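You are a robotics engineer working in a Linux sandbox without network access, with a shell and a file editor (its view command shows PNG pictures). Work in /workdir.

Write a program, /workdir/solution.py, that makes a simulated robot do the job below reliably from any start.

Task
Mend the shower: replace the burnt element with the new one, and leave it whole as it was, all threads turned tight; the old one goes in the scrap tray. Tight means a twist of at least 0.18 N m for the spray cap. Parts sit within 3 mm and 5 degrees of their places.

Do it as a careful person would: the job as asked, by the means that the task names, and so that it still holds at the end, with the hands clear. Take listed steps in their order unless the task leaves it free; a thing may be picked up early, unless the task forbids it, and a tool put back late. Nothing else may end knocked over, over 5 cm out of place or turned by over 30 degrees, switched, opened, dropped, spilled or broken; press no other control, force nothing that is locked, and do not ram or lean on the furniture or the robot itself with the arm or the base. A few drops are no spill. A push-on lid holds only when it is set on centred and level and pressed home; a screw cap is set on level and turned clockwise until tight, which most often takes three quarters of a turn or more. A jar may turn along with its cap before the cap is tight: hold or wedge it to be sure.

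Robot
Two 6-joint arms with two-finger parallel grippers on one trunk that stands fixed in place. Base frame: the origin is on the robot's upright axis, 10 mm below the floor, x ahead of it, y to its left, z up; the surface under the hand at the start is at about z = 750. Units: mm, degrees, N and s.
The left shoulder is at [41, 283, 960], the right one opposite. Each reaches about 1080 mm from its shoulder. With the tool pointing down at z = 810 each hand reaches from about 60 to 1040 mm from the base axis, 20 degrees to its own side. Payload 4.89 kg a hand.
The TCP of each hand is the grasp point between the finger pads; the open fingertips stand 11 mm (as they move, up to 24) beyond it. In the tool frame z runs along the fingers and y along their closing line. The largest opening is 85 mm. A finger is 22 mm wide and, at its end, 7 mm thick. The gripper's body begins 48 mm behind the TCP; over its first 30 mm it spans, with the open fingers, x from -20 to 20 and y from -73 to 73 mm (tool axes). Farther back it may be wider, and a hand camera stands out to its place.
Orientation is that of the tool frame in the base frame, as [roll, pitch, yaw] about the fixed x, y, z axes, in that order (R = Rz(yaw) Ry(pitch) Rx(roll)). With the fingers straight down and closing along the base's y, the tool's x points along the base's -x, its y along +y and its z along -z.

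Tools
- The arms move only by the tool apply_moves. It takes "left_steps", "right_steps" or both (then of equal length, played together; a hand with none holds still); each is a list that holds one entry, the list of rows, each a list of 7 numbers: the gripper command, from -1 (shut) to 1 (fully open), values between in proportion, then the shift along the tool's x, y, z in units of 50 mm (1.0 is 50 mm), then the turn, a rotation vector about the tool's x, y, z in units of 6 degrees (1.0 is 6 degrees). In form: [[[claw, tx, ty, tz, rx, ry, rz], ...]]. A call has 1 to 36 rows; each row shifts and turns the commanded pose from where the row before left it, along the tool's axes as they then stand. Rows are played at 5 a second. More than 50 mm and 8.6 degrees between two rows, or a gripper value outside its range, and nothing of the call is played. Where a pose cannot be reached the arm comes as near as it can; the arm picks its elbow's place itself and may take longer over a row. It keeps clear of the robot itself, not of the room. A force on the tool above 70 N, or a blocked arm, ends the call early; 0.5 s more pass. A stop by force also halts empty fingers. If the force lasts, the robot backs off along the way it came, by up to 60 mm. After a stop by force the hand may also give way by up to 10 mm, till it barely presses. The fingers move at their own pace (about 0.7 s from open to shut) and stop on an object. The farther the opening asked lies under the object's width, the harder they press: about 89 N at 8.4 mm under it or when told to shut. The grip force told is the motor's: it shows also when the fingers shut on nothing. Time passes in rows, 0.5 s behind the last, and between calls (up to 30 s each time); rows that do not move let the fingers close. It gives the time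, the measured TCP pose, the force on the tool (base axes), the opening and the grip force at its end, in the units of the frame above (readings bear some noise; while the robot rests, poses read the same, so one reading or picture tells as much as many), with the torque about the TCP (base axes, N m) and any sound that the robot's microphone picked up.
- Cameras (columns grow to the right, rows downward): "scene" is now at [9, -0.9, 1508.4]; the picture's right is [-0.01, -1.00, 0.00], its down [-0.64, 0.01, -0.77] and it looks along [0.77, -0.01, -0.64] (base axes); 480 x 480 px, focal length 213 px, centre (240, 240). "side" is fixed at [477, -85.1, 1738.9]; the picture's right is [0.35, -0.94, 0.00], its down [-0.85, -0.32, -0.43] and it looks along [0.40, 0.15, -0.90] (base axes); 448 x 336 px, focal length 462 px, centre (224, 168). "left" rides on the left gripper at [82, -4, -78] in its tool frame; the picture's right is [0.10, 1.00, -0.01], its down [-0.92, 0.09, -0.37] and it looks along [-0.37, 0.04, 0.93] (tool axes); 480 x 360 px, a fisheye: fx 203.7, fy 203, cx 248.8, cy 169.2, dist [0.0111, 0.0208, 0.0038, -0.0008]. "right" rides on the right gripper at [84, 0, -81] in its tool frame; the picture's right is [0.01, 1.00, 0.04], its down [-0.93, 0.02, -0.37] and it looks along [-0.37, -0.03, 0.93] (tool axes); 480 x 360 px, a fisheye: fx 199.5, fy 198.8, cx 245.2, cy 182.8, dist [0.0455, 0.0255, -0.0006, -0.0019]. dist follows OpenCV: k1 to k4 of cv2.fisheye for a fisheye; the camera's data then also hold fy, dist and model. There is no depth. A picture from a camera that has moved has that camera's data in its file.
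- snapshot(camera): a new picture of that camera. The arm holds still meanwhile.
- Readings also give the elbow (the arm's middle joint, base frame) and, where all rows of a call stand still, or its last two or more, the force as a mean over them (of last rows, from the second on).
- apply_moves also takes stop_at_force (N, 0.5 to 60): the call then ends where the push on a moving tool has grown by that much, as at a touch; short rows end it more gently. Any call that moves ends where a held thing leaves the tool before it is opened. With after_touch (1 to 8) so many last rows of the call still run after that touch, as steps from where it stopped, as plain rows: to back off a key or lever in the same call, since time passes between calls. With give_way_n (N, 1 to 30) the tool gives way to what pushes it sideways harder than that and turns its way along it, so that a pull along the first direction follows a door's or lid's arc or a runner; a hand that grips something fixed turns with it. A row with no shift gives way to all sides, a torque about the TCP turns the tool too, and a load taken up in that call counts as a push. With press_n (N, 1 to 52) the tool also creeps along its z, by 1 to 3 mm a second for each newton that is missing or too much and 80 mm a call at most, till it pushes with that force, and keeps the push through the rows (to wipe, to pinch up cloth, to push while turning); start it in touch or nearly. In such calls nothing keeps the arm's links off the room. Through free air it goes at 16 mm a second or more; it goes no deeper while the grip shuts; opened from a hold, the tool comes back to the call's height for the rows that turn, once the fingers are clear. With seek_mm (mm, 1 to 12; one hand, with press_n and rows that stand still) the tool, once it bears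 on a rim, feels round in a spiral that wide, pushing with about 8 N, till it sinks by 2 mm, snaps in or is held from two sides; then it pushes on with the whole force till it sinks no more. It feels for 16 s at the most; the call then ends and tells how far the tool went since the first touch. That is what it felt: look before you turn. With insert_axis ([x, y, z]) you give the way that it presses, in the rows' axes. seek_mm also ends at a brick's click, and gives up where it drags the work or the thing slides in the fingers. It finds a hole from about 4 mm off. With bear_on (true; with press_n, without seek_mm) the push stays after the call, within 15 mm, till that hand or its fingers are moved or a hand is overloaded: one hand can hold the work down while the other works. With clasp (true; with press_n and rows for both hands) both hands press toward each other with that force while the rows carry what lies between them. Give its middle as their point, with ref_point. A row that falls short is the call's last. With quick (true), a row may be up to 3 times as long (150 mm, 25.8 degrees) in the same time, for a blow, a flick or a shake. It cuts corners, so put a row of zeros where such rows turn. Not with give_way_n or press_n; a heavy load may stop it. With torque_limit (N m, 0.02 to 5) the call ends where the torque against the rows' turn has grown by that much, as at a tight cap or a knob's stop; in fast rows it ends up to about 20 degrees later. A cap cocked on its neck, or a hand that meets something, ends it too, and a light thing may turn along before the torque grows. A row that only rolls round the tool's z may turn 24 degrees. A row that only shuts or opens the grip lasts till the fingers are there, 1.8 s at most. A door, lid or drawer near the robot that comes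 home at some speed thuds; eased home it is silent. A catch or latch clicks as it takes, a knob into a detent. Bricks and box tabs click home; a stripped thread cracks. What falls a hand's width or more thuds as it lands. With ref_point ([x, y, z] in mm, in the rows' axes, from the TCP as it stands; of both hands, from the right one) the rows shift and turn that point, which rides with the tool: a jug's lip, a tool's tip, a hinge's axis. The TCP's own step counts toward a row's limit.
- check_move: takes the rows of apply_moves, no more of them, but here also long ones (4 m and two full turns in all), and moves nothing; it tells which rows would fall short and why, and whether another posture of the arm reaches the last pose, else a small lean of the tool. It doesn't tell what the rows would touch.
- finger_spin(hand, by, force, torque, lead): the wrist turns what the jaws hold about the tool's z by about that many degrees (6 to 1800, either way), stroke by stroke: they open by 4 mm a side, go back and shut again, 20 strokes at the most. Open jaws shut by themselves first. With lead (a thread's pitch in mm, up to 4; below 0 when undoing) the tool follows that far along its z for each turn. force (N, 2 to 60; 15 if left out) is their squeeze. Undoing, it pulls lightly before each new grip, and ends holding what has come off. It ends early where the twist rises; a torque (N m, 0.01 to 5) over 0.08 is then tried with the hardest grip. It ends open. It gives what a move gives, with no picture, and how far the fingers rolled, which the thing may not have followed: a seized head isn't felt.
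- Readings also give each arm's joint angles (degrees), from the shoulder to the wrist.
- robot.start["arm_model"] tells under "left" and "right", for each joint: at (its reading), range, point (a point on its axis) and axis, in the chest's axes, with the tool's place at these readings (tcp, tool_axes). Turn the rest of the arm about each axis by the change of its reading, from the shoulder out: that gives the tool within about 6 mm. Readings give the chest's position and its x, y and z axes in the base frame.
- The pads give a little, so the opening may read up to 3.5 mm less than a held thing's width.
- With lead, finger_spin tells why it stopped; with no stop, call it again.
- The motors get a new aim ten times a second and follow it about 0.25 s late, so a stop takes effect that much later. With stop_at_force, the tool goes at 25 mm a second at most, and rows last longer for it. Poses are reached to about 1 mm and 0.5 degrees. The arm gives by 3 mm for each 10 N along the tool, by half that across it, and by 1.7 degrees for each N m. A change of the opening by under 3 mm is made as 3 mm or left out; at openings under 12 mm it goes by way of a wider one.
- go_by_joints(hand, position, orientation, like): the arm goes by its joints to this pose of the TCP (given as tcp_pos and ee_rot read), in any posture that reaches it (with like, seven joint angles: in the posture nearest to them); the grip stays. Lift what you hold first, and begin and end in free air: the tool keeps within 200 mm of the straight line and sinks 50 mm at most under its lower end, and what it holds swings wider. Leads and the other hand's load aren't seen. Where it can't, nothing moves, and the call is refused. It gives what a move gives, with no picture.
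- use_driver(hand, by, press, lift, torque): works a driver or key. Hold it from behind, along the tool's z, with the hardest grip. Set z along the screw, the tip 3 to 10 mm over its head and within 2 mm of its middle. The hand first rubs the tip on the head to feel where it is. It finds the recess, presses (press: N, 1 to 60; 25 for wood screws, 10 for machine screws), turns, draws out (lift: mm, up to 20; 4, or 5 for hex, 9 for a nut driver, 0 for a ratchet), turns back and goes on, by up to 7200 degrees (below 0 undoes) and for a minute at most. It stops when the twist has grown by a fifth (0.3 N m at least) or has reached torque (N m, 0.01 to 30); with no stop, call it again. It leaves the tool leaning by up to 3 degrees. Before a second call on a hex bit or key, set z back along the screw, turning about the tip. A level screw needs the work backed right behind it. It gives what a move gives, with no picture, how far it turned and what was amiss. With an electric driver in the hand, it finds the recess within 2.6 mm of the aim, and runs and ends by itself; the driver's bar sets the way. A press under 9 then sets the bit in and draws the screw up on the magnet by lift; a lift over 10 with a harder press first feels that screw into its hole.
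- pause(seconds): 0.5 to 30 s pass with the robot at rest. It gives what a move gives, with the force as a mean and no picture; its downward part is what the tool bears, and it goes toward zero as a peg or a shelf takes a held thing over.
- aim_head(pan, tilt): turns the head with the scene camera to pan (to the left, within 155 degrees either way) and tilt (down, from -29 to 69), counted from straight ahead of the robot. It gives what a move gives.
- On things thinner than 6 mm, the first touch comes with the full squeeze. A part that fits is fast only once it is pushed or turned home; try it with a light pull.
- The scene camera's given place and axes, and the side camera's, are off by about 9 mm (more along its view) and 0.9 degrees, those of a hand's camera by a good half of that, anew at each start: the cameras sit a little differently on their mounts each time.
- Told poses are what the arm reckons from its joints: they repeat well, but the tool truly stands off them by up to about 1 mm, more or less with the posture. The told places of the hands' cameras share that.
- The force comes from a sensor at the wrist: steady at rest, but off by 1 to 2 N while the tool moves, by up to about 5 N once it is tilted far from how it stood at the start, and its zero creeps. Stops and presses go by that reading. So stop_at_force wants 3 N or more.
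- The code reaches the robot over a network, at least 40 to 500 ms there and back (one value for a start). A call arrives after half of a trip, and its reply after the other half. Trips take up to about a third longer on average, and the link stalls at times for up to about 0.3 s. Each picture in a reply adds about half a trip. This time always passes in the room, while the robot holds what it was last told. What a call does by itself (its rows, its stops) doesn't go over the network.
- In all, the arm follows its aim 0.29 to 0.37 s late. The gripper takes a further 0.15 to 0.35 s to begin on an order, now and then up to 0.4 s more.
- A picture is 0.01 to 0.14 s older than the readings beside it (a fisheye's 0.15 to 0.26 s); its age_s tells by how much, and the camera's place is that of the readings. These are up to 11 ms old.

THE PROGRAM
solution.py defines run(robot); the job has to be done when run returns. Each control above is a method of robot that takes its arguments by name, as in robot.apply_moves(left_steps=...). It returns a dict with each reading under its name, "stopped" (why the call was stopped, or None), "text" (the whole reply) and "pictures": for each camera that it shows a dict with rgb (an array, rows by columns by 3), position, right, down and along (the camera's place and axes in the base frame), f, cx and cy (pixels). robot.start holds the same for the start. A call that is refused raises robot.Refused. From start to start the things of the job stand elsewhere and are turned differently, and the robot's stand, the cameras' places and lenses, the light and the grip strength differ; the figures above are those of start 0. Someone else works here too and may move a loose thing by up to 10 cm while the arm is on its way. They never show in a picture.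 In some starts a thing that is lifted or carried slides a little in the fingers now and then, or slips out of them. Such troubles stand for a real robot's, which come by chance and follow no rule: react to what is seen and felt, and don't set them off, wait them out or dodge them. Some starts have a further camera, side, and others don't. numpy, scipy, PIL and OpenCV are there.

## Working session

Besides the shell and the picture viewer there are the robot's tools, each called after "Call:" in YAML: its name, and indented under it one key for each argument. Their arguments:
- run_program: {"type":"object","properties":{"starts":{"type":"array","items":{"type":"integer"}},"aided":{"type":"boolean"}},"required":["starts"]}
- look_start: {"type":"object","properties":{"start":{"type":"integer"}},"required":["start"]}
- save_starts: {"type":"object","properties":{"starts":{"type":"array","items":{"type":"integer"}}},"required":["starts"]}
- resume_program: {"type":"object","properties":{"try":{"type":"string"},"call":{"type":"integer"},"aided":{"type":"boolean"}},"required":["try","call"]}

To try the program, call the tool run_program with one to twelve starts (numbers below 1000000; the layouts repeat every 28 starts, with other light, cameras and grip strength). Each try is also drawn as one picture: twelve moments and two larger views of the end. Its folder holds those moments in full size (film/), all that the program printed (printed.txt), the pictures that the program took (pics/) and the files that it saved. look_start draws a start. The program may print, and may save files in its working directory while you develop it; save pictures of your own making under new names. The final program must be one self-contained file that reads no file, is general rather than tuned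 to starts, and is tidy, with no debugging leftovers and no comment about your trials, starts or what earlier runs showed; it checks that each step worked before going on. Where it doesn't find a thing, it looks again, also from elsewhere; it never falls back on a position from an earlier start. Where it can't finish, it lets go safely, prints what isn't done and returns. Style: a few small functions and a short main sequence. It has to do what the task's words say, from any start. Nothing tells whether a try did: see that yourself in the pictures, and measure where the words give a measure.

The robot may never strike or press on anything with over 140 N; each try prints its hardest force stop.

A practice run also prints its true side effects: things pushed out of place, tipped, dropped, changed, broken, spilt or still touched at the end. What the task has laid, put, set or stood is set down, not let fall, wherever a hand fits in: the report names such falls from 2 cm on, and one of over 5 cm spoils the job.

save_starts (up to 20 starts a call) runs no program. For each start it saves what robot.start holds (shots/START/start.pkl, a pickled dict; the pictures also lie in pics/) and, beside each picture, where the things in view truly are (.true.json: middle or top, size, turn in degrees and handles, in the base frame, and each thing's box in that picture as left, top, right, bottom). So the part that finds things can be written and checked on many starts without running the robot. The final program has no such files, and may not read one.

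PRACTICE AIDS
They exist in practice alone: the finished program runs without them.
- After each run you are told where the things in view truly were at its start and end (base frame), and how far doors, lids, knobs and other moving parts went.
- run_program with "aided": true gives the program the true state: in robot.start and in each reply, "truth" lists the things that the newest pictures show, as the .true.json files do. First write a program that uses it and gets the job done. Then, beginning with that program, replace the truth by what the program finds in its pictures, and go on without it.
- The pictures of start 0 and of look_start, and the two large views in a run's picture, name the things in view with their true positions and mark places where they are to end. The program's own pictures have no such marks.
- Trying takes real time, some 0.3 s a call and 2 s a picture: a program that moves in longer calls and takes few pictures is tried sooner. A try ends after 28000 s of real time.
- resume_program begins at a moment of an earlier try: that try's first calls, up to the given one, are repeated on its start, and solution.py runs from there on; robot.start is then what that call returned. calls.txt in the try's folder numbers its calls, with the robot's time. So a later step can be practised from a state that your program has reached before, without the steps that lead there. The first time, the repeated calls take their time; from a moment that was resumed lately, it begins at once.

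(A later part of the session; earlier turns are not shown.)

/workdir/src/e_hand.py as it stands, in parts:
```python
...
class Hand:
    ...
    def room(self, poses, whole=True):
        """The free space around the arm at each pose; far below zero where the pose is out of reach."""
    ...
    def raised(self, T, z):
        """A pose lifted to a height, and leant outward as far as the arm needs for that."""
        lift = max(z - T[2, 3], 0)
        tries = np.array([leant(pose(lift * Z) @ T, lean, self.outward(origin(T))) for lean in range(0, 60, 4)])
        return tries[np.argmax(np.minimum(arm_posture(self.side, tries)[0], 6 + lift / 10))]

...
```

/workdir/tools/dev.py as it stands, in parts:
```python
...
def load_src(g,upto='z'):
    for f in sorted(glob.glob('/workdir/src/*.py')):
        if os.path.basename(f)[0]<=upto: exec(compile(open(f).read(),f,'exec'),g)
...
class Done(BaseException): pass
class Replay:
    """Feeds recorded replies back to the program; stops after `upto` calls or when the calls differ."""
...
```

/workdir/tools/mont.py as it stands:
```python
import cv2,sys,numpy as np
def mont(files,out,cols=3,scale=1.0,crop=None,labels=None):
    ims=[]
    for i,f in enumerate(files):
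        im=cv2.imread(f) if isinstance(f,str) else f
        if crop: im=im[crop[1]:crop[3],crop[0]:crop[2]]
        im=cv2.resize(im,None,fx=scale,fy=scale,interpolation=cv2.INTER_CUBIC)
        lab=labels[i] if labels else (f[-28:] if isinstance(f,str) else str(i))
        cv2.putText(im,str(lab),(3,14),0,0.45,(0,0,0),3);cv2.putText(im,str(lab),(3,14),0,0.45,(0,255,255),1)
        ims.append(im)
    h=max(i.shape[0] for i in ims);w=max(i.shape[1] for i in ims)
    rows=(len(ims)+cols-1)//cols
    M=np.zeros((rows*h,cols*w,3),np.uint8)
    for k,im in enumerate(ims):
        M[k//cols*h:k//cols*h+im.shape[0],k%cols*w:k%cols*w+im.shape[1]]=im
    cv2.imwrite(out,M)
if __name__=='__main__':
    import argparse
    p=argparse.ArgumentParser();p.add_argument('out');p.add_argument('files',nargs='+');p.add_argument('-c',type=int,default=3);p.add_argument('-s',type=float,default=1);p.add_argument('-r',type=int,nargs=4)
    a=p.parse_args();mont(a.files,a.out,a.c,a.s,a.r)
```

```bash
cd /workdir && cat src/g_job.py
```

```text
# ---------------------------------------------------------------- work at the shower

PITCH, THREAD = 2.5, 6.
TIGHT = .45


def free_yaws(hand, top):
    """The widest range of yaw, up to 240 degrees, through which a hand on the cap has room to turn."""
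    yaws = np.arange(-200, 201, 10)
    room = hand.room_to_enter(np.array([down(top - 20 * Z, yaw) for yaw in yaws]), 60)
    spans = [(a, b) for a in range(len(yaws)) for b in range(a + 6, min(a + 25, len(yaws)))]
    a, b = max(spans, key=lambda s: s[1] - s[0] + min(room[s[0]:s[1] + 1].min(), 12) - abs(sum(s) - 40) / 20)
    return yaws[a], yaws[b]


def reach_in(bench, part, yaw):
    """Takes hold of a part that stands in the shower."""
    hand = bench.worker
    part.pose = down(at_height(origin(bench.socket), part.pose[2, 3]), yaw)
    hand.opening = min(part.width + 28, OPEN)
    hand.travel(part.pose @ pose(-38 * Z))
    hand.take(part, part.pose @ pose(part.depth * Z))


def lift_out(hand, force):
    """Pulls the load up and clear of the shower."""
    part = hand.load
    if hand.feel(pose((hand.bench.seat(part)[2, 3] + part.rise - part.pose[2, 3]) * Z) @ hand.pose, force, 3):
        hand.let_go(part)
        raise Trouble(f'the {part.name} is stuck')


def holds_fast(hand):
    """Tries the load with a light pull."""
    return hand.feel(pose(7 * Z) @ hand.pose, 5, 1)


def twist(hand, by, **options):
    """Turns the hand about the shower's axis, following the thread; tells whether it was stopped."""
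    centre, angles = origin(hand.bench.socket), np.linspace(0, by, int(abs(by) / 7.5) + 2)[1:]
    return hand.play([pose(centre + PITCH * a / 360 * Z) @ turn(a * Z) @ pose(-centre) @ hand.pose for a in angles],
                     **options)


def regrip(hand, yaw):
    part = hand.load
    top = down(at_height(origin(hand.bench.socket), part.pose[2, 3]), yaw)
    hand.release(part)
    hand.move(top @ pose(part.depth * Z))
    part.pose = top
    hand.grasp(part)


def unscrew(bench):
    """Turns the cap until it comes free, with the hardest grip if that takes long."""
    hand, (first, last) = bench.worker, bench.yaws
    reach_in(bench, bench.cap, first)
    for turned in range(0, 2400, last - first):
        if turned > 1000:
            hand.jaws(0)
        twist(hand, last - first)
        if not holds_fast(hand):
            break
        regrip(hand, first)


def take_out(bench, part):
    """Takes a part out of the shower: the cap is unscrewed, the cup lifted and an element pulled."""
    hand = bench.worker
    if part is bench.cap:
        unscrew(bench)
    else:
        reach_in(bench, part, np.mean(bench.yaws))
    if isinstance(part, Element):
        hand.jaws(0)
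        lift_out(hand, 60)
        hand.jaws(part.width - SQUEEZE)
    else:
        lift_out(hand, 20)


def take_up(bench, part, first):
    """Takes a part from where it was last seen, with the first hand if that gets a good grip, else with either."""
    if bench.in_shower(part):
        return take_out(bench, part)
    for hand, slant in (first, .1), (first.other, 1), (first, 1):
        grip = grip_on(hand, part, slant)
        if grip is not None:
            return pick(hand, part, grip)
    raise NoRoom(f'there is no room to take the {part.name}')


def fetch(bench, part):
    """Gets a part into the working hand, held by its top."""
    worker, helper = bench.worker, bench.worker.other
    for _ in range(10):
        hand = bench.holder(part)
        if hand is None:
            locate(bench, part)
            take_up(bench, part, worker if part.stands else helper)
        elif part.upturned or hand is helper and hand.offers_top:
            hand_over(hand)
        elif hand is worker and hand.by_top:
            return
        else:
            pass_over_table(hand)
    raise NoRoom(f'the {part.name} could not be taken by its top')


def sink_in(hand, target, height):
    """Lowers the load from a height and feels round until it has dropped into its seat.

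    If it stays too high, it goes back on the table to be taken anew."""
    part, goal = hand.load, bring(hand, target, height)
    hand.lower(pose(10 * Z) @ goal, 24)
    for _ in range(2):
        hand.play(rest=10, press_n=8, seek_mm=4)
        if hand.pose[2, 3] < goal[2, 3] + 3.5:
            return
    lift_out(hand, 30)
    park(hand)
    raise Trouble(f'the {part.name} did not go down into its seat')


def leave_seated(hand):
    """Lets go of the load and sees that it stands in its seat."""
    part = hand.load
    hand.let_go(part)
    height = height_in_shower(hand.bench, part)
    part.astray = height is None or not -4.5 < height < 3
    if part.astray:
        raise Trouble(f'the {part.name} is not in its seat')


def press_home(bench, part):
    """Pushes on an element in the socket with the shut fingers, ever harder until it has snapped in."""
    hand, top = bench.worker, down(origin(bench.seat(part)), np.mean(bench.yaws))
    hand.jaws(0)
    hand.travel(top @ pose(-34 * Z))
    touched = hand.feel(top @ pose(-14 * Z), step=1.2)
    for push in (20, 38, 55) if touched else ():
        hand.feel(top @ pose(16 * Z), push, 1.3)
        if bench.plugged:
            break
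    hand.draw_back(20)


def roomiest(hand, targets):
    """Of some poses of the load in the shower, the one that leaves the hand the most room."""
    poses = np.array(targets) @ inv(hand.hold)
    room = hand.room_to_enter(poses, 50)
    turns = [norm(turn_between(down(Z, np.mean(hand.bench.yaws)), T)) for T in poses]
    return targets[np.argmax(np.minimum(room, 15) - np.array(turns) / 60)]


# ---------------------------------------------------------------- the steps of the job

def survey_table(bench):
    """find the shower and the tray"""
    views = survey(bench)
    for k, hand in enumerate(bench.hands):
        hand.white[:] = np.median([on_table(view, view.rgb) for view in views[k::2]], axis=0)
    views += [View(bench.robot.start['pictures'][hand.name], hand.mount, hand.white) for hand in bench.hands]
    points, eyes = calibrate(views, bench.mounts)
    bench.views, bench.table = views, table_height(views)
    bench.relief = relief = Relief(views, points, eyes, bench.table)
    centre = np.array([800, 0, bench.table])
    is_board, board, along = spot_oblong(views, centre + 12 * Z, 700, 31, off_board, relief.within)
    is_tray, tray, tray_along = spot_oblong(views, centre + 25 * Z, 700, 3, off_tray, relief.within)
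    if is_board < .25 or is_tray < .4:
        raise Trouble('the shower or the tray was not seen')
    bench.socket = down(at_height(board + 36 * along, bench.table + 72))
    bench.tray = frame(at_height(tray, bench.table + 4), tray_along, Z)
    relief.settle(tray, tray_along, (110, 88), 35)
    relief.settle(board + 22 * along, along, (160, 92), 25)
    relief.settle(board - 40 * along, along, (80, 30), 70)
    relief.settle(board + 36 * along, along, (52, 52), 85)
    bench.worker = bench.nearer(origin(bench.socket))


def measure_shower(bench):
    """measure the shower"""
    hand, top = bench.worker, pose(Cap.rise * Z) @ bench.socket
    match, top, size = spot_holes(hand.look_at(origin(top)), top, 50, np.arange(.88, 1.13, .04))
    if match < MATCH:
        survey_table(bench)
        raise Trouble('the spray cap was not seen')
    bench.yaws = free_yaws(hand, origin(top))
    views = look_around(bench, origin(top) + 40 * Z)
    tops = [origin(spot_holes(view, top, 20, size + np.array([-.03, 0, .03]))[1]) for view in views]
    calibrate(bench.views + views, bench.mounts)
    bench.table = table_height(bench.views, bench.table)
    _, top, size = spot_holes(views[1], down(nearest_to_rays(views, tops)), 6, np.arange(.86, 1.15, .02))
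    top, size = fit_holes(views, top, size, [.5, .5, .8, 0, 0, 2, .01])
    bench.parts = bench.cap, bench.cup, bench.burnt, bench.new = [kind(size) for kind in (Cap, Cup, BurntElement, Element)]
    bench.socket = down(origin(top) - bench.cap.rise * Z)
    for part in bench.parts:
        part.pose = bench.seat(part)
    bench.new.pose = bench.new.find(bench.views, np.array([750, 0, bench.table]), 680, bench.relief.within)[1]
    bench.relief.settle(bench.new.middle, level(heading(axis(bench.new.pose))), (60, 42), 25)


def put_aside(bench, part):
    """Takes a part off the shower, stands it on the table and sees that it is there."""
    if not bench.holder(part):
        locate(bench, part)
        if not bench.in_shower(part):
            return
        take_out(bench, part)
    park(bench.worker)
    locate(bench, part)


def remove_cap(bench):
    """unscrew the spray cap"""
    put_aside(bench, bench.cap)


def remove_cup(bench):
    """lift the heating cup off"""
    put_aside(bench, bench.cup)


def look_at_tray(bench, hand):
    """Sees where the tray stands now; gives the picture."""
    for _ in range(3):
        was = origin(bench.tray) + 21 * Z
        view = hand.look_at(was + 30 * Z)
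        match, now, along = spot_oblong([view], was, 260, 3, off_tray, bench.relief.within)
        bench.tray = frame(now - 21 * Z, along, Z)
        if match > .4 and norm(now - was) < 20:
            bench.relief.settle(now, along, (80, 58), 35)
            return view
    raise Trouble('the scrap tray was not seen')


def scrap_burnt(bench):
    """pull the burnt element out and lay it in the scrap tray"""
    burnt = bench.burnt
    for _ in range(3):
        if not bench.holder(burnt):
            locate(bench, burnt)
            if bench.in_tray(burnt):
                return
            take_up(bench, burnt, bench.nearer(origin(bench.tray)))
        hand = bench.holder(burnt)
        if hand is bench.nearer(origin(bench.tray)) or resting_pose(hand, [(0, origin(bench.tray))]) is not None:
            break
        pass_over_table(hand)
    look_at_tray(bench, hand)
    set_down(hand, [(0, origin(bench.tray))])
    match, seen = burnt.find([look_at_tray(bench, hand)], origin(bench.tray), 150, bench.relief.open_ground)
    if match > SURE:
        burnt.pose = seen
    if not bench.in_tray(burnt):
        raise Trouble('the burnt element is not in the tray')


def measure_socket(bench):
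    """find the socket's holes"""
    match, socket = fit_socket(look_around(bench, origin(bench.socket) + 60 * Z), bench.socket, bench.new.size)
    if match < MATCH:
        raise Trouble('the socket was not seen')
    bench.socket = socket


def fit_element(bench):
    """plug the new element in"""
    hand, new = bench.worker, bench.new
    fetch(bench, new)
    hand.jaws(0)
    bench.heard = ''
    pins = measure_element(hand)
    sink_in(hand, roomiest(hand, [bench.seat(new) @ turn((roll - pins) * Z) for roll in (0, 180)]), 38)
    leave_seated(hand)
    press_home(bench, new)
    if not bench.plugged:
        raise Trouble('the new element did not go home')


def fit_cup(bench):
    """put the heating cup back"""
    hand, cup = bench.worker, bench.cup
    if not bench.plugged:
        remove_cup(bench)
        fit_element(bench)
    fetch(bench, cup)
    sink_in(hand, down(origin(bench.seat(cup)), np.mean(bench.yaws)), cup.length + 10)
    leave_seated(hand)
    if not bench.plugged:
        raise Trouble('the new element came loose under the cup')


def fit_cap(bench):
    """screw the spray cap on"""
    hand, cap, (first, last) = bench.worker, bench.cap, bench.yaws
    fetch(bench, cap)
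    sink_in(hand, down(origin(bench.seat(cap)) + THREAD * Z, last), cap.length + 4)
    for _ in range(0, 1500, last - first):
        if twist(hand, first - last, press_n=5, torque_limit=.3):
            break
        regrip(hand, last)
    leave_seated(hand)


def tighten_cap(bench):
    """turn the spray cap tight"""
    hand = bench.worker
    reach_in(bench, bench.cap, np.mean(bench.yaws))
    slack = hand.torque[2]
    for nudge in range(40):
        if nudge == 20:
            hand.jaws(0)
        twist(hand, -.8)
        tight = hand.torque[2] - slack > TIGHT
        if tight:
            break
    hand.let_go(bench.cap)
    if not tight:
        raise Trouble('the spray cap did not get tight')


def stand_clear(bench):
    """take the hands away"""
    for hand in bench.hands:
        if hand.load:
            park(hand)
        if hand.pose[2, 3] < ROUGH_TABLE + TALLEST:
            hand.rest()


STEPS = (survey_table, measure_shower, remove_cap, remove_cup, scrap_burnt, measure_socket,
         fit_element, fit_cup, fit_cap, tighten_cap)


def attempt(step, bench, tries=8):
    """Does a step, beginning it anew after a trouble; tells whether it got done.

    Arms and things are reckoned somewhat larger than they are; where room lacks, some of that margin is given up."""
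    bench.leeway = 5
    for _ in range(tries):
        try:
            step(bench)
            return True
        except Exception as trouble:
            print(f'Trying to {step.__doc__}: {trouble}.')
            bench.leeway += 6 * isinstance(trouble, NoRoom)
    return False


def run(robot):
    bench = Bench(robot)
    left_over = list(itertools.dropwhile(lambda step: attempt(step, bench), STEPS))
    attempt(stand_clear, bench)
    print('Not done: ' + ', '.join(step.__doc__ for step in left_over) if left_over else 'The shower is mended.')
```

```bash
cd /workdir && cat src/d_parts.py; cat tools/dev.py; cat tools/build.sh; cat tools/sm.sh; cat tools/lg.sh
```

```text
# ---------------------------------------------------------------- the parts, by their looks

SPRAY_HOLES = np.array([r * level(360 * k / n) for r, n in ((6, 6), (13, 12), (20, 24)) for k in range(n)])
CIRCLE = np.array([level(a) for a in range(0, 360, 15)])
FAINT, LIKELY, MATCH, SURE = .4, .5, .6, .68
PINS = 7. * np.array([X, -X])
STANDING, LYING, ASKEW, AXIAL = (2, 2, 0, 0, 0, 0), (0, 3, 3, 8, 0, 0), (2, 2, 0, 4, 4, 0), (0, 0, 2, 0, 0, 0)


def placed(T, points):
    return points @ T[:3, :3].T + origin(T)


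def likeness(image, stencil, mask):
    """How well the masked part of a stencil correlates with an image, at each of its places."""
    stencil = np.float32((stencil - stencil[mask].mean()) * mask)
    mean, square = (cv2.filter2D(i, -1, np.float32(mask / mask.sum())) for i in (image, image ** 2))
    return cv2.filter2D(image, -1, stencil / norm(stencil)) / np.sqrt(mask.sum() * (square - mean ** 2 + .01))


class Part:
    """A round part of the shower, made of cylinders: from, to (counted from its top), radius, tone.

    In its seat its top stands `rise` over the socket. A hand takes it from above with the TCP `depth` under its top,
    or crosswise at its `waist`."""

    def __init__(self, size):
        self.size, self.pose = size, None
        self.astray = self.hemmed_in = self.upturned = False
        self.length, self.rise, self.waist = size * np.array([self.length, self.rise, self.waist])
        self.pieces = np.array(self.pieces) * [size, size, size, 1]
        self.width, self.radius = 2 * self.pieces[0, 2], self.pieces[:, 2].max()
        self.to_middle = pose(self.length / 2 * Z)

    @property
    def middle(self):
        return origin(self.pose @ self.to_middle)

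    @property
    def stands(self):
        return axis(self.pose)[2] < -.9

    def span(self, grip):
        """How wide the part is along the closing line of a hand."""
        return self.length if abs(axis(self.pose) @ grip[:3, 1]) > .7 else self.width

    def lying(self, middle, degrees):
        return frame(middle, Z, level(degrees)) @ inv(self.to_middle)

    def drawing(self, view, T, corner, shape):
        """The part's tones as a view would show them, three times enlarged."""
        canvas, eye = np.zeros(shape, np.float32), (view.place - origin(T)) @ axis(T)
        for start, end, radius, tone in sorted(self.pieces, key=lambda p: -abs(np.clip(eye, p[0], p[1]) - eye)):
            rims = placed(T, np.vstack([radius * CIRCLE + start * Z, radius * CIRCLE + end * Z]))
            outline = cv2.convexHull(np.int32(16 * (3 * (view.project(rims) - corner) + 1)))
            cv2.fillConvexPoly(canvas, outline, tone, shift=4)
        return canvas

    def fit(self, views, T, steps):
        """How well the part matches the views (up to 1) at its best pose near T, and that pose."""
        middle, crops = T @ self.to_middle, []
        for view in views:
            half = int(view.focal[0] * (self.length / 2 + 22) / norm(origin(middle) - view.place))
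            centre = np.rint(view.project(origin(middle)))
            crop = cv2.getRectSubPix(np.float32(self.tone(view)), (2 * half + 1,) * 2, centre)
            crops.append((view, centre - half, cv2.resize(crop, None, fx=3, fy=3)))

        def score(x):
            total = 0
            for view, corner, crop in crops:
                drawn = self.drawing(view, nudged(middle, x) @ inv(self.to_middle), corner, crop.shape)
                near = cv2.dilate(drawn, np.ones((19, 19), np.uint8)) > 0
                a, b = drawn[near], crop[near]
                if len(a):
                    total += np.mean((a - a.mean()) * b) / (a.std() * np.hypot(b.std(), .1) + 1e-9)
            return total / len(crops)

        x, match = climb(score, steps)
        return match, nudged(middle, x) @ inv(self.to_middle)

    def fit_along(self, views, T, shifts):
        """The same along the part's axis only, beginning at several shifts."""
        return max((self.fit(views, T @ pose(shift * Z), AXIAL) for shift in shifts), key=lambda f: f[0])

    def spot(self, views, centre, reach, within):
        """The pose, on its side on the table about a centre, in which both ends of the part match the views best."""
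        grid, flat, found = patch(centre + self.radius * Z, reach, 1.5), patch(0 * Z, 45, 1.5), []
        weights = [view.sample(view.lit, grid) / norm(grid - view.place, axis=-1) ** 4 + 1e-16 for view in views]
        image = np.average([view.sample(self.tone(view), grid) for view in views], axis=0, weights=weights)
        image = cv2.morphologyEx(np.float32(image), cv2.MORPH_TOPHAT, disc(int(self.radius))) * within(grid)
        for degrees in range(0, 360, 15):
            along, across = flat @ level(degrees) + self.length / 2, abs(flat @ level(degrees + 90))
            stencil = blur(sum(t * ((along > a) & (along <= b) & (across < r)) for a, b, r, t in self.pieces), 1.3)
            ends = [(abs(along / self.pieces[-1, 1] - at) < .4) & (across < self.radius + 10) for at in (.2, .8)]
            match = np.minimum(*(likeness(image, stencil, end) for end in ends))
            found.append((match.max(), self.lying(grid.reshape(-1, 3)[match.argmax()], degrees)))
        return max(found, key=lambda f: f[0])[1]

    def find(self, views, centre, reach, within):
        """Searches the table about a centre: how well the part matches, and its pose."""
        T = self.spot(views, centre, reach, within)
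        middle = origin(T @ self.to_middle)
        guesses = [(T, LYING), (self.lying(middle, heading(-axis(T))), LYING),
                   (down(at_height(middle, centre[2] + self.length)), STANDING)]
        views = sorted(views, key=lambda v: norm(v.place - middle) / (v.sample(v.lit, patch(middle, 30, 10)).mean() + .01))
        return max((self.fit(views[:3], *guess) for guess in guesses), key=lambda f: f[0])


class Element(Part):
    name, length, rise, waist, depth = 'new element', 57, 48.6, 29.5, -10.5
    pieces = [(0, 13, 11.5, 1), (13, 42.5, 10.8, .25), (42.5, 46.7, 13, 1)]

    def tone(self, view):
        return np.clip(view.warmth, 0, 1)

    def shows_top(self, view):
        return True

    def pin_roll(self, view, T):
        """The roll, from the x of a pose, of the line through the two pins, from a view of the foot; or None."""
        r, g, _ = cv2.split(blur(view.rgb, .6) / view.white + .05)
        flat = patch(0 * Z, 18, .5)
        yellow = view.sample(g / r, placed(T, self.size * flat + self.pieces[-1, 1] * Z))
        brass = np.clip(yellow - np.median(yellow[norm(flat, axis=-1) < 9]) - .06, 0, .15)
        face = ndimage.binary_erosion(hull(largest(ndimage.binary_opening(brass == 0, disc(2)))), disc(2))
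        spread, lines = np.linalg.eigh(np.cov(flat[face].T, aweights=brass[face] + 1e-6))
        return heading(lines[:, 2]) if spread[2] > 30 and spread[1] < 10 else None


class BurntElement(Element):
    name = 'burnt element'
    pieces = [(*piece[:3], 1) for piece in Element.pieces]

    def tone(self, view):
        return np.maximum(1.3 - 2.4 * (view.rgb / view.white).max(2), 0)


class Cup(Part):
    name, length, rise, waist, depth = 'heating cup', 55, 55, 27.5, 12
    pieces = [(0, 55, 19, 1)]

    def tone(self, view):
        blue = np.clip(-3 * view.warmth - .4, 0, 1)
        return np.maximum(blue, ndimage.binary_fill_holes(blue > .1) & (view.grey < 40))

    def shows_top(self, view):
        """Whether the end that is taken for the top is closed: no darker than its rim."""
        face, rim = view.sample(view.grey, placed(self.pose, self.size * np.array([11 * CIRCLE, 17 * CIRCLE])))
        return np.median(face) > .6 * np.median(rim)


class Cap(Part):
    """Its top is known by the spray holes; where they do not show, it is known by its outline."""

    name, length, rise, waist, depth = 'spray cap', 63, 62.6, 31.5, 16
    pieces = [(0, 63, 27.5, 1)]

    def spot_top(self, view, T, reach):
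        """How well the spray holes match about a pose, also a little nearer or farther, and their pose."""
        match, top, size = spot_holes(view, T, reach, self.size * np.array([.91, .955, 1, 1.045, 1.09]))
        return match, pose((origin(top) - view.place) * (self.size / size - 1)) @ top

    def shows_top(self, view):
        return self.spot_top(view, self.pose, 12)[0] > MATCH

    def on_edges(self, view, middles, along):
        """For some middles and one axis: how well the rims and flanks in sight lie on edges (up to 1)."""
        sight = view.place - middles
        side = unit(np.cross(along, sight))
        axes = np.stack([side, np.cross(side, along), np.copysign(1, sight @ along)[:, None] * along], axis=1)
        arc, end = self.radius * CIRCLE[1:12:2], self.length / 2 * Z
        flank = self.radius * X + np.linspace(-.8 * end, .8 * end, len(arc))
        curves = np.array([arc + end, arc - end, flank, -flank, end - arc])
        pixels = view.project(middles[:, None, None] + curves @ axes[:, None])
        slope = cv2.remap(view.slopes, np.float32(pixels.reshape(len(middles), -1, 2)), None, cv2.INTER_LINEAR)
        slope, run = slope.reshape(pixels.shape), unit(np.gradient(pixels, axis=2))
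        strength = norm(slope, axis=-1)
        match = np.mean((strength - 1.5 * abs(np.sum(slope * run, -1))) / (strength + .008), axis=2)
        _, mantle, face = np.clip((np.sum(axes * sight[:, None], -1) - [0, self.radius, end[2]]) / 50, 0, 1).T
        colourless = abs(view.sample(view.warmth, middles[None])[0]) < .5
        return 1.3 * colourless * np.average(match.T, axis=0, weights=[mantle ** 0, mantle, mantle, mantle, face])

    def fit(self, views, T, steps):
        if axis(T)[2] < -.5:
            match, top = self.spot_top(views[0], T, 12)
            if match > MATCH or steps == AXIAL:
                return match * (match > MATCH), fit_holes(views, top, self.size, [.7, .7, 1, 0, 0, 2, 0])[0]

        def score(x):
            middle = nudged(T @ self.to_middle, x)
            return np.mean([self.on_edges(view, origin(middle)[None], axis(middle)) for view in views])

        x, match = climb(score, steps)
        return match, nudged(T @ self.to_middle, x) @ inv(self.to_middle)

    def find(self, views, centre, reach, within):
        match, top = self.spot_top(views[0], down(centre + self.length * Z), reach)
        if match > MATCH:
            return match, top
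        places, found = patch(centre, reach, 4).reshape(-1, 3), []
        guesses = [(self.lying(self.radius * Z, degrees), LYING) for degrees in range(0, 180, 12)]
        for T, steps in guesses + [(down(self.length * Z), STANDING)]:
            best = np.argmax(within(places) * self.on_edges(views[0], places + origin(T @ self.to_middle), axis(T)))
            found.append(self.fit(views, pose(places[best]) @ T, steps))
        return max(found, key=lambda f: f[0])


def spot_holes(view, T, reach, sizes):
    """Searches the plane of a pose for the cap's spray holes: how well they match, their pose and size."""
    grid, found = patch(origin(T), reach + 25, .5, T[:3, 0], T[:3, 1]), []
    shade = blur(np.log(view.sample(view.grey, grid) + 5), 1.8)
    xx, xy, yy = (cv2.Sobel(shade, -1, a, b) for a, b in ((2, 0), (1, 1), (0, 2)))
    dots = blur(np.tanh(np.maximum((xx + yy) / 2 - np.hypot((xx - yy) / 2, xy), 0) / .018), 1.2)
    for size, spin in itertools.product(sizes, range(-28, 30, 4)):
        stencil = np.zeros((101, 101), np.float32)
        stencil[tuple(np.int32(50.5 + 2 * size * placed(turn(spin * Z), SPRAY_HOLES)).T[:2])] = .11
        _, match, _, (col, row) = cv2.minMaxLoc(cv2.filter2D(dots, -1, blur(stencil, 1.5) - blur(stencil, 4)))
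        found.append((match, pose(grid[row, col], T[:3, :3]) @ turn(spin * Z), size))
    return max(found, key=lambda f: f[0])


def fit_holes(views, T, size, steps):
    """The cap's pose and size at which its spray holes lie best on the dark dots."""
    shades = [np.log(view.grey + 5) for view in views]
    darks = [np.minimum(blur(shade, 2.5) - blur(shade, .8), .3) for shade in shades]

    def score(x):
        holes = placed(nudged(T, x), SPRAY_HOLES[None] * (size + x[6]))
        return np.mean([view.sample(dark, holes) for view, dark in zip(views, darks)])

    x, _ = climb(score, steps, 3)
    return nudged(T, x), size + x[6]


def nearest_to_rays(views, points):
    """The point at which the rays from the views through their points meet."""
    squares = [np.eye(3) - np.outer(*[unit(p - view.place)] * 2) for view, p in zip(views, points)]
    return np.linalg.solve(sum(squares), sum(square @ p for square, p in zip(squares, points)))


def fit_socket(views, T, size):
    """How well the socket's two brass rings match near a pose (up to 1), and their pose, with x along their line."""
    points = np.vstack([size * PINS[:, None] + r * CIRCLE for r in (3.1, 1, 5.4)])
    pattern = unit(np.repeat([4, -1, -3], 2 * len(CIRCLE)))
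    glows = [np.float32(np.maximum(view.rgb / view.white @ [1, 0, -1], 0)) for view in views]

    def score(T):
        seen = np.array([view.sample(glow, placed(T, points)).ravel() for view, glow in zip(views, glows)])
        return np.mean(unit(seen - seen.mean(1, keepdims=True)) @ pattern)

    offsets = itertools.product((-1.5, 0, 1.5), (-1.5, 0, 1.5), range(-6, 7, 2), [0], [0], range(0, 180, 12))
    T = max((nudged(T, x) for x in offsets), key=score)
    x, match = climb(lambda x: score(nudged(T, x)), [.6, .6, 1, 0, 0, 5], 3)
    return match, nudged(T, x)
import pickle,glob,sys,os,time
sys.path.insert(0,'/workdir/tools')
from mont import mont
def load_src(g,upto='z'):
    for f in sorted(glob.glob('/workdir/src/*.py')):
        if os.path.basename(f)[0]<=upto: exec(compile(open(f).read(),f,'exec'),g)
STARTS=[0,4,5,7,9,12,17,18,20,24,26,27]
def survey(s): return pickle.load(open(f'/workdir/runs/012_start{s}/data.pkl','rb'))
import numpy as np
np.set_printoptions(suppress=True,precision=2,linewidth=160)
def views_of(s,g,tags=None):
    data,T=survey(s); f=f'/workdir/v/mounts{s}.npy'
    M=np.load(f) if os.path.exists(f) else np.zeros((2,6)); V=[]; Wh=np.ones((2,3))
    for d in data:
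        if d['cam'] in('left','right'):
            v=g['View'](d['pic'],M[int(d['cam']=='right')],Wh[int(d['cam']=='right')]); v.tag=d['tag']; v.cam=d['cam']; v.tool=(d['p'],d['R']); V.append(v)
    if not os.path.exists(f): g['calibrate'](V,M); np.save(f,M)
    for k,c in enumerate(('left','right')): Wh[k]=np.median([g['on_table'](v,v.rgb) for v in V if v.cam==c and v.tag=='survey'],0)
    return [v for v in V if tags is None or v.tag in tags],T,M
import json
def saved():
    for f in sorted(glob.glob('/workdir/shots/*/start.pkl'),key=lambda f:int(f.split('/')[-2])):
        s=int(f.split('/')[-2]); T={}
        for j in glob.glob(f'/workdir/shots/{s}/pics/*.true.json'):
            t=json.load(open(j)); t=t.get('things',t) if isinstance(t,dict) else t
            for x in t: T[x['name']]=x
        yield s,f,T
class Done(BaseException): pass
class Replay:
    """Feeds recorded replies back to the program; stops after `upto` calls or when the calls differ."""
    class Refused(Exception): pass
    def __init__(s,run,upto=10**9):
        s.start,s.calls=pickle.load(open(glob.glob(f'/workdir/runs/{run}*/calls.pkl')[0] if '_' not in run else f'/workdir/runs/{run}/calls.pkl','rb')); s.n=0; s.upto=upto
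    def __getattr__(s,name):
        def f(**k):
            if s.n>=min(s.upto,len(s.calls)) or s.calls[s.n][0]!=name: raise Done()
            s.n+=1; return s.calls[s.n-1][2]
        return f
def bench_of(run,g):
    """Bench after the measuring steps of a recorded run, view(n) for call n, truth(n), tool(n,hand)."""
    r=Replay(run); b=g['Bench'](r); f=f'/workdir/runs/{run}/cal.pkl'
    def view(n):
        (c,p),=r.calls[n-1][2]['pictures'].items(); h=b.hands[int(c=='right')]; v=g['View'](p,h.mount,h.white); v.cam=c; return v
    def truth(n):
        t=r.calls[n-1][2].get('truth') or []; t=t.get('things',[]) if isinstance(t,dict) else t
        return {x['name']:x for x in t}
    def tool(n,name):
        for m in range(n-1,-1,-1):
            if r.calls[m][0]!='snapshot':
                h=b.hands[int(name=='right')]; h.read(r.calls[m][2]); return h.pose
    if os.path.exists(f): m,w,b.table,b.size,b.socket=pickle.load(open(f,'rb'))
    else:
        b.size=1
        try: g['survey_table'](b); g['measure_shower'](b); b.size=b.cap.size
        except (Done,g['Trouble']) as e: print('replay ended at',r.n,repr(e))
        m,w=b.mounts.copy(),[h.white.copy() for h in b.hands]; pickle.dump((m,w,b.table,b.size,b.socket),open(f,'wb'))
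    b.mounts[:]=m
    for h,x in zip(b.hands,w): h.white[:]=x
    return b,view,truth,tool
def crop(g,v,p,half=50,k=3,img=None,outl=(),pts=()):
    import cv2
    im=v.rgb[:,:,::-1] if img is None else cv2.cvtColor(np.uint8(np.clip(img,0,1)*255),cv2.COLOR_GRAY2BGR)
    im=cv2.resize(np.ascontiguousarray(im),None,fx=k,fy=k,interpolation=cv2.INTER_CUBIC); P=lambda q:np.int32(np.rint(k*v.project(q)+(k-1)/2))
    for part,T in outl:
        for a,b,rr,_ in part.pieces: cv2.polylines(im,[cv2.convexHull(P(g['placed'](T,np.vstack([rr*g['CIRCLE']+a*g['Z'],rr*g['CIRCLE']+b*g['Z']]))))],True,(0,255,0))
    for q in pts: cv2.circle(im,tuple(map(int,P(q))),1,(255,0,255),-1)
    return cv2.getRectSubPix(im,(2*half*k,)*2,tuple(map(float,P(p))))
def snaps(run,word):
    return [int(l.split()[0]) for l in open(f'/workdir/runs/{run}/log.txt') if ' SNAP ' in l and all(w in l.split()[1] for w in word.split())]
def relief_of(run,g):
    r=Replay(run); b=g['Bench'](r); g['survey_table'](b); g['measure_shower'](b); return b
def all_truth(run):
    r=Replay(run); T={}
    for c in [(0,0,r.start)]+r.calls[:45]:
        t=c[2].get('truth') or []; t=t.get('things',[]) if isinstance(t,dict) else t
        for x in t: T.setdefault(x['name'],x)
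    return T
def draw_relief(r,T={},k=5):
    import cv2
    im=cv2.applyColorMap(np.uint8(r.height/290*255),cv2.COLORMAP_TURBO); im[r.inland==0]//=3
    im=np.ascontiguousarray(cv2.resize(im,None,fx=k,fy=k,interpolation=cv2.INTER_NEAREST)[::-1,::-1]); c0=r.cells[-1,-1]
    for n,x in T.items():
        if 'centre' in x:
            p=(c0-x['centre'])[1::-1]/10*k+k/2; cv2.circle(im,tuple(map(int,p)),3,(255,255,255),-1); cv2.putText(im,'%s %d'%(n[:9],x['foot_top_z'][1]-c0[2]),tuple(map(int,p+[4,0])),0,.35,(255,255,255))
    return im
def cached(g):
    """name, views, points, table, truth for each cached survey (one per start)"""
    seen=set()
    for f in sorted(glob.glob('/workdir/cache/*.pkl'))[::-1]:
        s=f.split('start')[1][:-4]
        if s in seen: continue
        seen.add(s); pics,M,W,pts,table,T=pickle.load(open(f,'rb'))
        yield s,[g['View'](p,M[int(c=='right')],W[int(c=='right')]) for c,p in pics],pts,table,T
def tagged(run,g):
    """bench, {name: part}, [(n, tag, view, poses, truth)] of an experiment run"""
    b,view,truth,tool=bench_of(run,g); parts={k.name:k(b.size) for k in (g['Cap'],g['Cup'],g['BurntElement'],g['Element'])}
    return b,parts,[(n,tag,view(n),P,truth(n)) for n,tag,P,_ in pickle.load(open(f'/workdir/runs/{run}/poses.pkl','rb'))]
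XRUNS=['019_start%d'%s for s in (3,4,5,7,9)]
def relief_cached(run,g):
    f=f'/workdir/runs/{run}/relief.pkl'
    if not os.path.exists(f): pickle.dump(relief_of(run,g).relief.__dict__,open(f,'wb'))
    r=g['Relief'].__new__(g['Relief']); r.__dict__=pickle.load(open(f,'rb')); return r
#!/bin/bash
cd /workdir; cat src/*.py > solution.py; [ "$1" = final ] || cat tools/debug_tail.py >> solution.py
python3 -c "import solution" && python3 -m pyflakes solution.py 2>/dev/null; wc -l solution.py
#!/bin/bash
# per-run summary: sounds after the old element is out, final torque, troubles
cd /workdir; for f in runs/$1*/log.txt; do echo -n "$(echo $f | sed -E 's/.*start([0-9]+).*/\1/'): $(grep -E '^[0-9]+ t[0-9]+ (fit_|tighten|stand).*heard.*(snap|pop)' $f | sed -E "s/^[^{]*(\{'[a-z_]+': ([0-9]+))?.*heard: ([a-z, ]+).*/\3@\2/" | tr '\n' ',') seek$(grep -c seek_mm $f) Tz$(grep 'tighten_cap/twist' $f | tail -1 | sed -E 's/.*Tz ([-0-9.]+).*/\1/'); "; done; echo
grep -E '!!|TROUBLE|Error' runs/$1*/log.txt | sed -E 's/runs.[0-9]+_start//; s/.log.txt//; s/ +/ /g; s/\[ /[/g' | uniq -c | sed -E 's/^ +1 //' | grep -v SLID | cut -c1-170
#!/bin/bash
# compact log: lg.sh run from to
awk -v a=${2:-0} -v b=${3:-9999} '{ if ($1 ~ /^[0-9]+$/) n=$1+0; if (n>=a && n<=b) print }' /workdir/runs/$1/log.txt | grep -v -E '(travel|move|draw_back/move) [LR] 3 ' | sed -E 's/the force on the tool changed by as much as was asked[^[]*/force /; s/\((left|right) hand\)://; s/stop_at_force/saf/; s/ +/ /g; s/\[ /[/g' | cut -c1-${4:-210}
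```

```bash
cd /workdir && tools/lg.sh 033_start81 135 175 200; cat tools/debug_tail.py | head -70; cat exp/mk_rcache.py exp/t_relief.py
```

```text
135 t362 fit_element/fetch/take_up/pick/travel L 34 [724.7 -327.6 806.8] [165.1 -33.1 -4.1] F [-1.3 0.3 0.1] Tz 0.02 w 38.1 g 0.1 
137 fit_element/fetch/take_up/pick SNAP left heating c [652, -154, 750] y-154 t90; new eleme [767, -351, 743] y-102 t92; spray cap [600, -260, 763] y23 t0
 > fit new element 0.79 mid [763.9 -350.9 745.2] ax[-77.2 12.8 0. ] d [0. -0.6 2. ] [-0.5 0. 0. ]
140 fit_element/fetch/take_up/pick SNAP left new eleme [767, -351, 743] y-102 t92; spray cap [600, -260, 763] y23 t0
 > fit new element 0.76 mid [764.4 -350.7 745.2] ax[-77.9 12.1 0. ] d [0. 0.3 -0.5] [0.7 0. 0. ]
143 t373 fit_element/fetch/take_up/pick/take/feel L 10 {'saf': 5} [751.5 -344.2 764.7] [165.2 -33. -3.6] F [-2.7 -0.7 0.7] Tz 0.05 w 37.7 g 0.0 
146 t379 fit_element/fetch/take_up/pick/take/grasp/jaws L 3 [750.9 -343.4 767.6] [165.1 -33.1 -3.5] F [-1.4 0.2 2.5] Tz 0.07 w 22.9 g 25.7 
147 t381 fit_element/fetch/take_up/pick/draw_back/move L 4 [725.6 -328.8 806.9] [165.2 -33. -3.6] F [-1.8 0.6 -1. ] Tz 0.02 w 22.9 g 25.8 
 > meeting_place [590. 60. 821.5]
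TROUBLE fit_element/fetch/hand_over/bring/travel the left arm has no clear way
 > meeting_place [590. 60. 821.5]
TROUBLE fit_element/fetch/hand_over/bring/travel the left arm has no clear way
 > meeting_place [590. 60. 821.5]
TROUBLE fit_element/fetch/hand_over/bring/travel the left arm has no clear way
 > meeting_place [590. 60. 821.5]
TROUBLE fit_element/fetch/hand_over/bring/travel the left arm has no clear way
 > meeting_place [590. 60. 821.5]
TROUBLE fit_element/fetch/hand_over/bring/travel the left arm has no clear way
 > meeting_place [590. 60. 821.5]
TROUBLE fit_element/fetch/hand_over/bring/travel the left arm has no clear way
 > meeting_place [590. 60. 821.5]
TROUBLE fit_element/fetch/hand_over/bring/travel the left arm has no clear way
 > meeting_place [590. 60. 821.5]
TROUBLE fit_element/fetch/hand_over/bring/travel the left arm has no clear way
149 t392 stand_clear/park/set_down/bring/travel L 21 [682.5 -129.9 901.1] [-163.6 36.7 108. ] F [-0.6 1.6 -2.1] Tz 0.06 w 22.9 g 25.6 
150 t397 stand_clear/park/set_down/bring/travel L 20 [644.7 45.9 811.5] [-179.7 -35. -160.3] F [1.4 0.6 -1.2] Tz 0.02 w 22.9 g 25.1 
152 stand_clear/park/set_down/bring/inspect SNAP left heating c [652, -154, 750] y-154 t90; new eleme [630, 40, 788] y110 t89; spray cap [600, -260, 763] y23 t0
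 > fit new element 0.67 mid [630.7 38.6 787.3] ax[68.9 16.1 -13.3] d [2.5 -0.8 0. ] [3.2 12.4 -0. ]
 > inspect [25.9 0.8 40.3] ax[-68.1 -3.2 -21.6]
153 t401 stand_clear/park/set_down/bring/move L 4 [637.8 44.4 818.6] [-179.6 -22.6 -156.8] F [0.6 0.6 -1.4] Tz 0.01 w 22.9 g 26.3 
155 t405 stand_clear/park/set_down/lower/feel L 11 {'saf': 4.0} [637.7 44.3 778.8] [-179.7 -22.6 -156.8] F [0.5 0.7 -0.8] Tz 0.04 w 22.9 g 25.5 
156 t408 stand_clear/park/set_down/lower/feel L 21 {'saf': 4.0} [638.6 45.2 771.1] [-179.6 -22.6 -156.8] F [0.7 0.8 -1. ] Tz 0.04 w 22.9 g 25.5 STOP row 10 force 
157 t410 stand_clear/park/set_down/let_go/release/jaws L 3 [638.6 44. 771.4] [-179.6 -22.6 -156.8] F [0.6 0.9 -0.7] Tz 0.05 w 40.3 g 0.0 
158 t412 stand_clear/park/set_down/let_go/draw_back/move L 4 [655.6 52.4 817.6] [-179.2 -22.6 -157.2] F [0.4 0.6 -1.2] Tz 0.02 w 40.3 g 0.1 
160 t418 stand_clear/rest/travel L 21 [478.6 399.1 1124.7] [180. -0.4 -179.9] F [0.2 -0.2 -0.4] Tz 0.0 w 40.3 g 0.1 


# ======== development wrapper (not part of the final program)
import pickle, traceback, sys, time
np.set_printoptions(suppress=True, precision=1, linewidth=200)
_LOG = []
def _log(*a): _LOG.append(' '.join(str(x) for x in a))
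def _T(T): return 'None' if T is None else '%s ax%s' % (np.round(origin(T), 1), np.round(np.degrees(np.arcsin(np.clip(axis(T), -1, 1))), 1))
def _where():
    f = sys._getframe(2); o = []
    while f:
        n = f.f_code.co_name
        if f.f_globals is globals() and n[0] not in '_<' and n not in ('play', 'run', 'follow', 'look', 'attempt'): o.append(n)
        f = f.f_back
    return '/'.join(o[::-1])
class _Rec:
    def __init__(s, robot): s.r = robot; s.start = robot.start; s.Refused = robot.Refused; s.calls = []; s.last = {}
    def __getattr__(s, name):
        def _call(**k):
            try: r = getattr(s.r, name)(**k)
            except s.Refused as e:
                s.calls.append((name, k, str(e))); _log('REFUSED', e); raise
            s.calls.append((name, k, r)); n = len(s.calls)
            if name == 'snapshot':
                t = r.get('truth') or []
                t = t.get('things', []) if isinstance(t, dict) else t
                _log(n, _where(), 'SNAP', k['camera'], '; '.join('%s %s y%s t%s' % (x['name'][:9], [int(c) for c in x['centre']], int(x['yaw']), x['tilt']) for x in t if any(w in x['name'] for w in ('element', 'cap', 'cup'))))
            else:
                h = 'left' if 'left_steps' in k or k.get('hand') == 'left' else 'right'
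                extra = [l for l in r['text'].split('\n') if not l.startswith(('left_', 'right_', 'chest', 'head ', 'time_s', 'left joints', 'right joints', 'hardest', 'stops so', 'stopped in'))]
                _log(n, 't%.0f' % r['time_s'], _where(), h[0].upper(), len(k.get(h + '_steps', [[]])[0]), {a: b for a, b in k.items() if 'steps' not in a} or '', np.array(r[h + '_tcp_pos']), np.array(r[h + '_ee_rot']),
                     'F', np.array(r[h + '_contact_force']), 'Tz', r[h + '_torque'][2], 'w', r[h + '_gripper_width'], 'g', r[h + '_grasp_force'], ('STOP ' + r['stopped'][11:150]) if r['stopped'] else '', extra or '')
            if name != 'snapshot': s.watch(n, r)
            return r
        return _call
    def watch(s, n, r):
        t = r.get('truth') or []
        for x in (t.get('things', []) if isinstance(t, dict) else t):
            if 'centre' not in x: continue
            c = np.array(x['centre'], float); now = ('base', c, x['tilt'])
            for h in ('left', 'right'):
                T = pose(r[h + '_tcp_pos'], Rotation.from_euler('xyz', r[h + '_ee_rot'], degrees=True).as_matrix())
                ld = _B and _B[0].hands[h == 'right'].load
                if ld and ld.name == x['name']: now = (h, origin(inv(T) @ pose(c)), x['tilt'])
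            was = s.last.get(x['name'])
            if was and was[0] == now[0] and norm(was[1] - now[1]) > (3.6 if now[0] != 'base' else 4):
                _log('   !!', 'MOVED' if now[0] == 'base' else 'SLID', x['name'], now[0], was[1], was[2], '->', now[1], now[2], 'at', n, _where())
            s.last[x['name']] = now
_B = []
_binit = Bench.__init__
def _b2(s, r): _binit(s, r); _B[:] = [s]
Bench.__init__ = _b2
def _spy(owner, name, show):
    f = owner[name] if isinstance(owner, dict) else owner.__dict__[name]
    def _g(*a, **k):
        r = f(*a, **k); _log('   >', name, show(r, *a)); return r
    if isinstance(owner, dict): owner[name] = _g
    else: setattr(owner, name, _g)
for _c in (Part, Cap):
    for _n in ('fit', 'find'):
        if _n in _c.__dict__: _spy(_c, _n, lambda r, s, v, T, *a: '%s %.2f mid %s' % (s.name, r[0], _T(r[1] @ s.to_middle)) + (' d %s %s' % (np.round(origin(inv(T @ s.to_middle) @ r[1] @ s.to_middle), 1), np.round(turn_between(T, r[1]), 1)) if np.ndim(T) == 2 else ''))
_spy(globals(), 'inspect', lambda r, h: _T(h.hold))
_spy(globals(), 'measure_element', lambda r, h: '%s roll %s' % (_T(h.hold), r))
_spy(globals(), 'height_in_shower', lambda r, b, p: '%s %s' % (p.name, r))
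_spy(globals(), 'fit_socket', lambda r, v, T, s: '%.3f %s hd %.0f guess %s' % (r[0], _T(r[1]), heading(r[1][:3, 0]), _T(T)))
for _n in ('free_yaws', 'meeting_place', 'table_height'): _spy(globals(), _n, lambda r, *a: r)
_spy(globals(), 'fit_holes', lambda r, v, *a: '%s size %.3f' % (_T(r[0]), r[1]))
_init = Trouble.__init__
def _tinit(s, *a): _init(s, *a); _log('TROUBLE', _where(), *a)
Trouble.__init__ = _tinit
# caches through/seen counts of the relief for each recorded run: rcache/RUN.pkl
import sys; sys.path.insert(0,'tools')
from dev import *
from multiprocessing import Pool
g={}
for f in sorted(glob.glob('src/*.py')):
    exec(open(f).read().replace("        self.plainness = ","        self.dbg=dict(through=np.float16(through),seen=np.float16(seen),solid=solid,leaf=before_leaflet(points, layers),sight=on_sight_lines(points, eyes, layers),points=points)\n        self.plainness = "),g)
g['cv2'].setNumThreads(1)
def job(run):
    if os.path.exists(f'rcache/{run}.pkl'): return
    try:
        b=g['Bench'](Replay(run)); g['survey_table'](b); d=b.relief.__dict__; del d['air']; d['truth']=all_truth(run); pickle.dump(d,open(f'rcache/{run}.pkl','wb'))
    except BaseException as e: print(run,repr(e))
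runs={}
for f in sorted(glob.glob('runs/0[2-9]*/calls.pkl')): runs[f.split('start')[1]]=f.split('/')[1]
Pool(2).map(job,list(runs.values()),1)
import sys; sys.path.insert(0,'tools')
from dev import *
from scipy import ndimage as nd
import cv2
R={f[7:-4]:pickle.load(open(f,'rb')) for f in sorted(glob.glob('rcache/*.pkl'))}
def ij(d,c): return np.int32((np.array(c)-d['cells'][0,0])[:2]/10+.5)
if __name__=='__main__':
    o=[];ims=[]
    for run,d in R.items():
        for n,t in d['truth'].items():
            if 'centre' not in t or any(w in n for w in('element','spray cap','cup','tray')): continue
            i,j=ij(d,t['centre']); h=t['foot_top_z'][1]-d['cells'][0,0,2]
            if i>=len(d['height']) or j>=161: continue
            H=nd.grey_opening(d['height'],2)[i-2:i+3,j-2:j+3].max(); P=cv2.GaussianBlur(np.float32(d['plainness']),(0,0),1.5)
            if 'beaker' in n or H<h-15: o.append((n[:6],run[9:],int(H),int(h),round(float(P[i,j]),2)))
            if 'beaker' in n and H<90: ims.append(cv2.circle(cv2.applyColorMap(np.uint8(np.clip(d['plainness'],0,1)*255),cv2.COLORMAP_TURBO),(int(j),int(i)),7,(255,255,255))[::-1,::-1])
    print(str(sorted(o)).replace("'","").replace('citric, ','').replace('), (','; ').replace(',',''))
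    ims=(ims*6)[:6]; cv2.imwrite('v/a.png',cv2.resize(np.vstack([np.hstack(ims[:3]),np.hstack(ims[3:])]),None,fx=2.5,fy=2.5))
```

```bash
cd /workdir && cat > exp/t81.py <<'E'
import sys; sys.path.insert(0,'tools')
from dev import *
g={}; load_src(g)
r=Replay('033_start81'); b=g['Bench'](r)
H=g['Hand']; old=H.travel
def tr(self,goal,alone=True):
    try: old(self,goal,alone)
    except g['NoRoom']:
        pickle.dump((self.name,self.pose,goal,self.hold),open('v/t81.pkl','wb'))
        print(self.pose,goal)
        for z in np.arange(b.table+170,b.table+440,30):
            route=self.route(self.pose,self.raised(self.pose,z),self.raised(goal,z),goal)
            s=g['arm_posture'](self.side,route)[0]
            print(int(z),len(route),int(self.room(route).min()),self.room(route).argmin(),int(s.min()),route[s.argmin()][:3,3],route[s.argmin()][:3,2])
        raise Done()
H.travel=tr
try:
    for s in g['STEPS']: s(b)
except Done: print('done',r.n)
E
time python3 exp/t81.py
```

```text
Traceback (most recent call last):
  File "/workdir/exp/t81.py", line 18, in <module>
    for s in g['STEPS']: s(b)
                         ~^^^
  File "/workdir/src/g_job.py", line 223, in remove_cup
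    put_aside(bench, bench.cup)
    ~~~~~~~~~^^^^^^^^^^^^^^^^^^
  File "/workdir/src/g_job.py", line 212, in put_aside
    park(bench.worker)
    ~~~~^^^^^^^^^^^^^^
  File "/workdir/src/f_handling.py", line 174, in park
    set_down(hand, free_spots(hand, [660, hand.bench.socket[1, 3] + 220 * hand.side, 0]))
    ~~~~~~~~^^^^^^^^^^^^^^^^^^^^^^^^^^^^^^^^^^^^^^^^^^^^^^^^^^^^^^^^^^^^^^^^^^^^^^^^^^^^^
  File "/workdir/src/f_handling.py", line 166, in set_down
    if not hand.lower(bring(hand, target, 45), 18) or norm(origin(part.pose - target)) > 35:
                      ~~~~~^^^^^^^^^^^^^^^^^^
  File "/workdir/src/f_handling.py", line 119, in bring
    hand.travel(pose(height * Z) @ target @ inv(hand.hold))
    ~~~~~~~~~~~^^^^^^^^^^^^^^^^^^^^^^^^^^^^^^^^^^^^^^^^^^^^
  File "/workdir/exp/t81.py", line 7, in tr
    try: old(self,goal,alone)
         ~~~^^^^^^^^^^^^^^^^^
  File "/workdir/src/e_hand.py", line 188, in travel
    self.follow(route)
    ~~~~~~~~~~~^^^^^^^
  File "/workdir/src/e_hand.py", line 54, in follow
    goal, stopped = poses[-1], self.play(poses)
                               ~~~~~~~~~^^^^^^^
  File "/workdir/src/e_hand.py", line 48, in play
    self.bench.read(reply)
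    ~~~~~~~~~~~~~~~^^^^^^^
  File "/workdir/src/e_hand.py", line 250, in read
    raise Trouble(f'the {part.name} slipped out of the fingers')
Trouble: the heating cup slipped out of the fingers

real	0m36.445s
user	0m31.563s
sys	0m1.524s
```

```bash
cd /workdir && sed -i "s/    for s in g\['STEPS'\]: s(b)/    for s in g['STEPS']: g['attempt'](s,b)/" exp/t81.py && time python3 exp/t81.py
```

```text
Trying to lift the heating cup off: the heating cup slipped out of the fingers.
[[   0.84   -0.2     0.51  724.9 ]
 [  -0.05   -0.96   -0.29 -329.  ]
 [   0.54    0.21   -0.81  808.2 ]
 [   0.      0.      0.      1.  ]] [[ -0.    -1.     0.   590.  ]
 [ -0.19  -0.    -0.98  85.86]
 [  0.98  -0.    -0.19 827.94]
 [  0.     0.     0.     1.  ]]
901 28 -389 18 -189 [598.43  59.93 901.5 ] [ 0.04 -0.95  0.3 ]
931 29 -383 19 -183 [598.43  59.93 931.5 ] [ 0.04 -0.95  0.3 ]
961 30 -377 20 -177 [598.43  59.93 961.5 ] [ 0.04 -0.95  0.3 ]
991 31 -371 21 -171 [598.43  59.93 991.5 ] [ 0.04 -0.95  0.31]
1021 31 -360 21 -160 [ 598.99   58.2  1021.5 ] [ 0.05 -0.95  0.31]
1051 32 -352 22 -152 [ 598.99   58.2  1051.5 ] [ 0.05 -0.95  0.31]
1081 34 -345 23 -145 [ 598.99   58.2  1081.5 ] [ 0.04 -0.95  0.31]
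1111 36 -338 24 -138 [ 598.99   58.2  1111.5 ] [ 0.04 -0.95  0.32]
1141 38 -331 25 -131 [ 598.99   58.2  1141.5 ] [ 0.03 -0.95  0.33]
done 148
real	0m46.822s
user	0m37.637s
sys	0m1.547s
```

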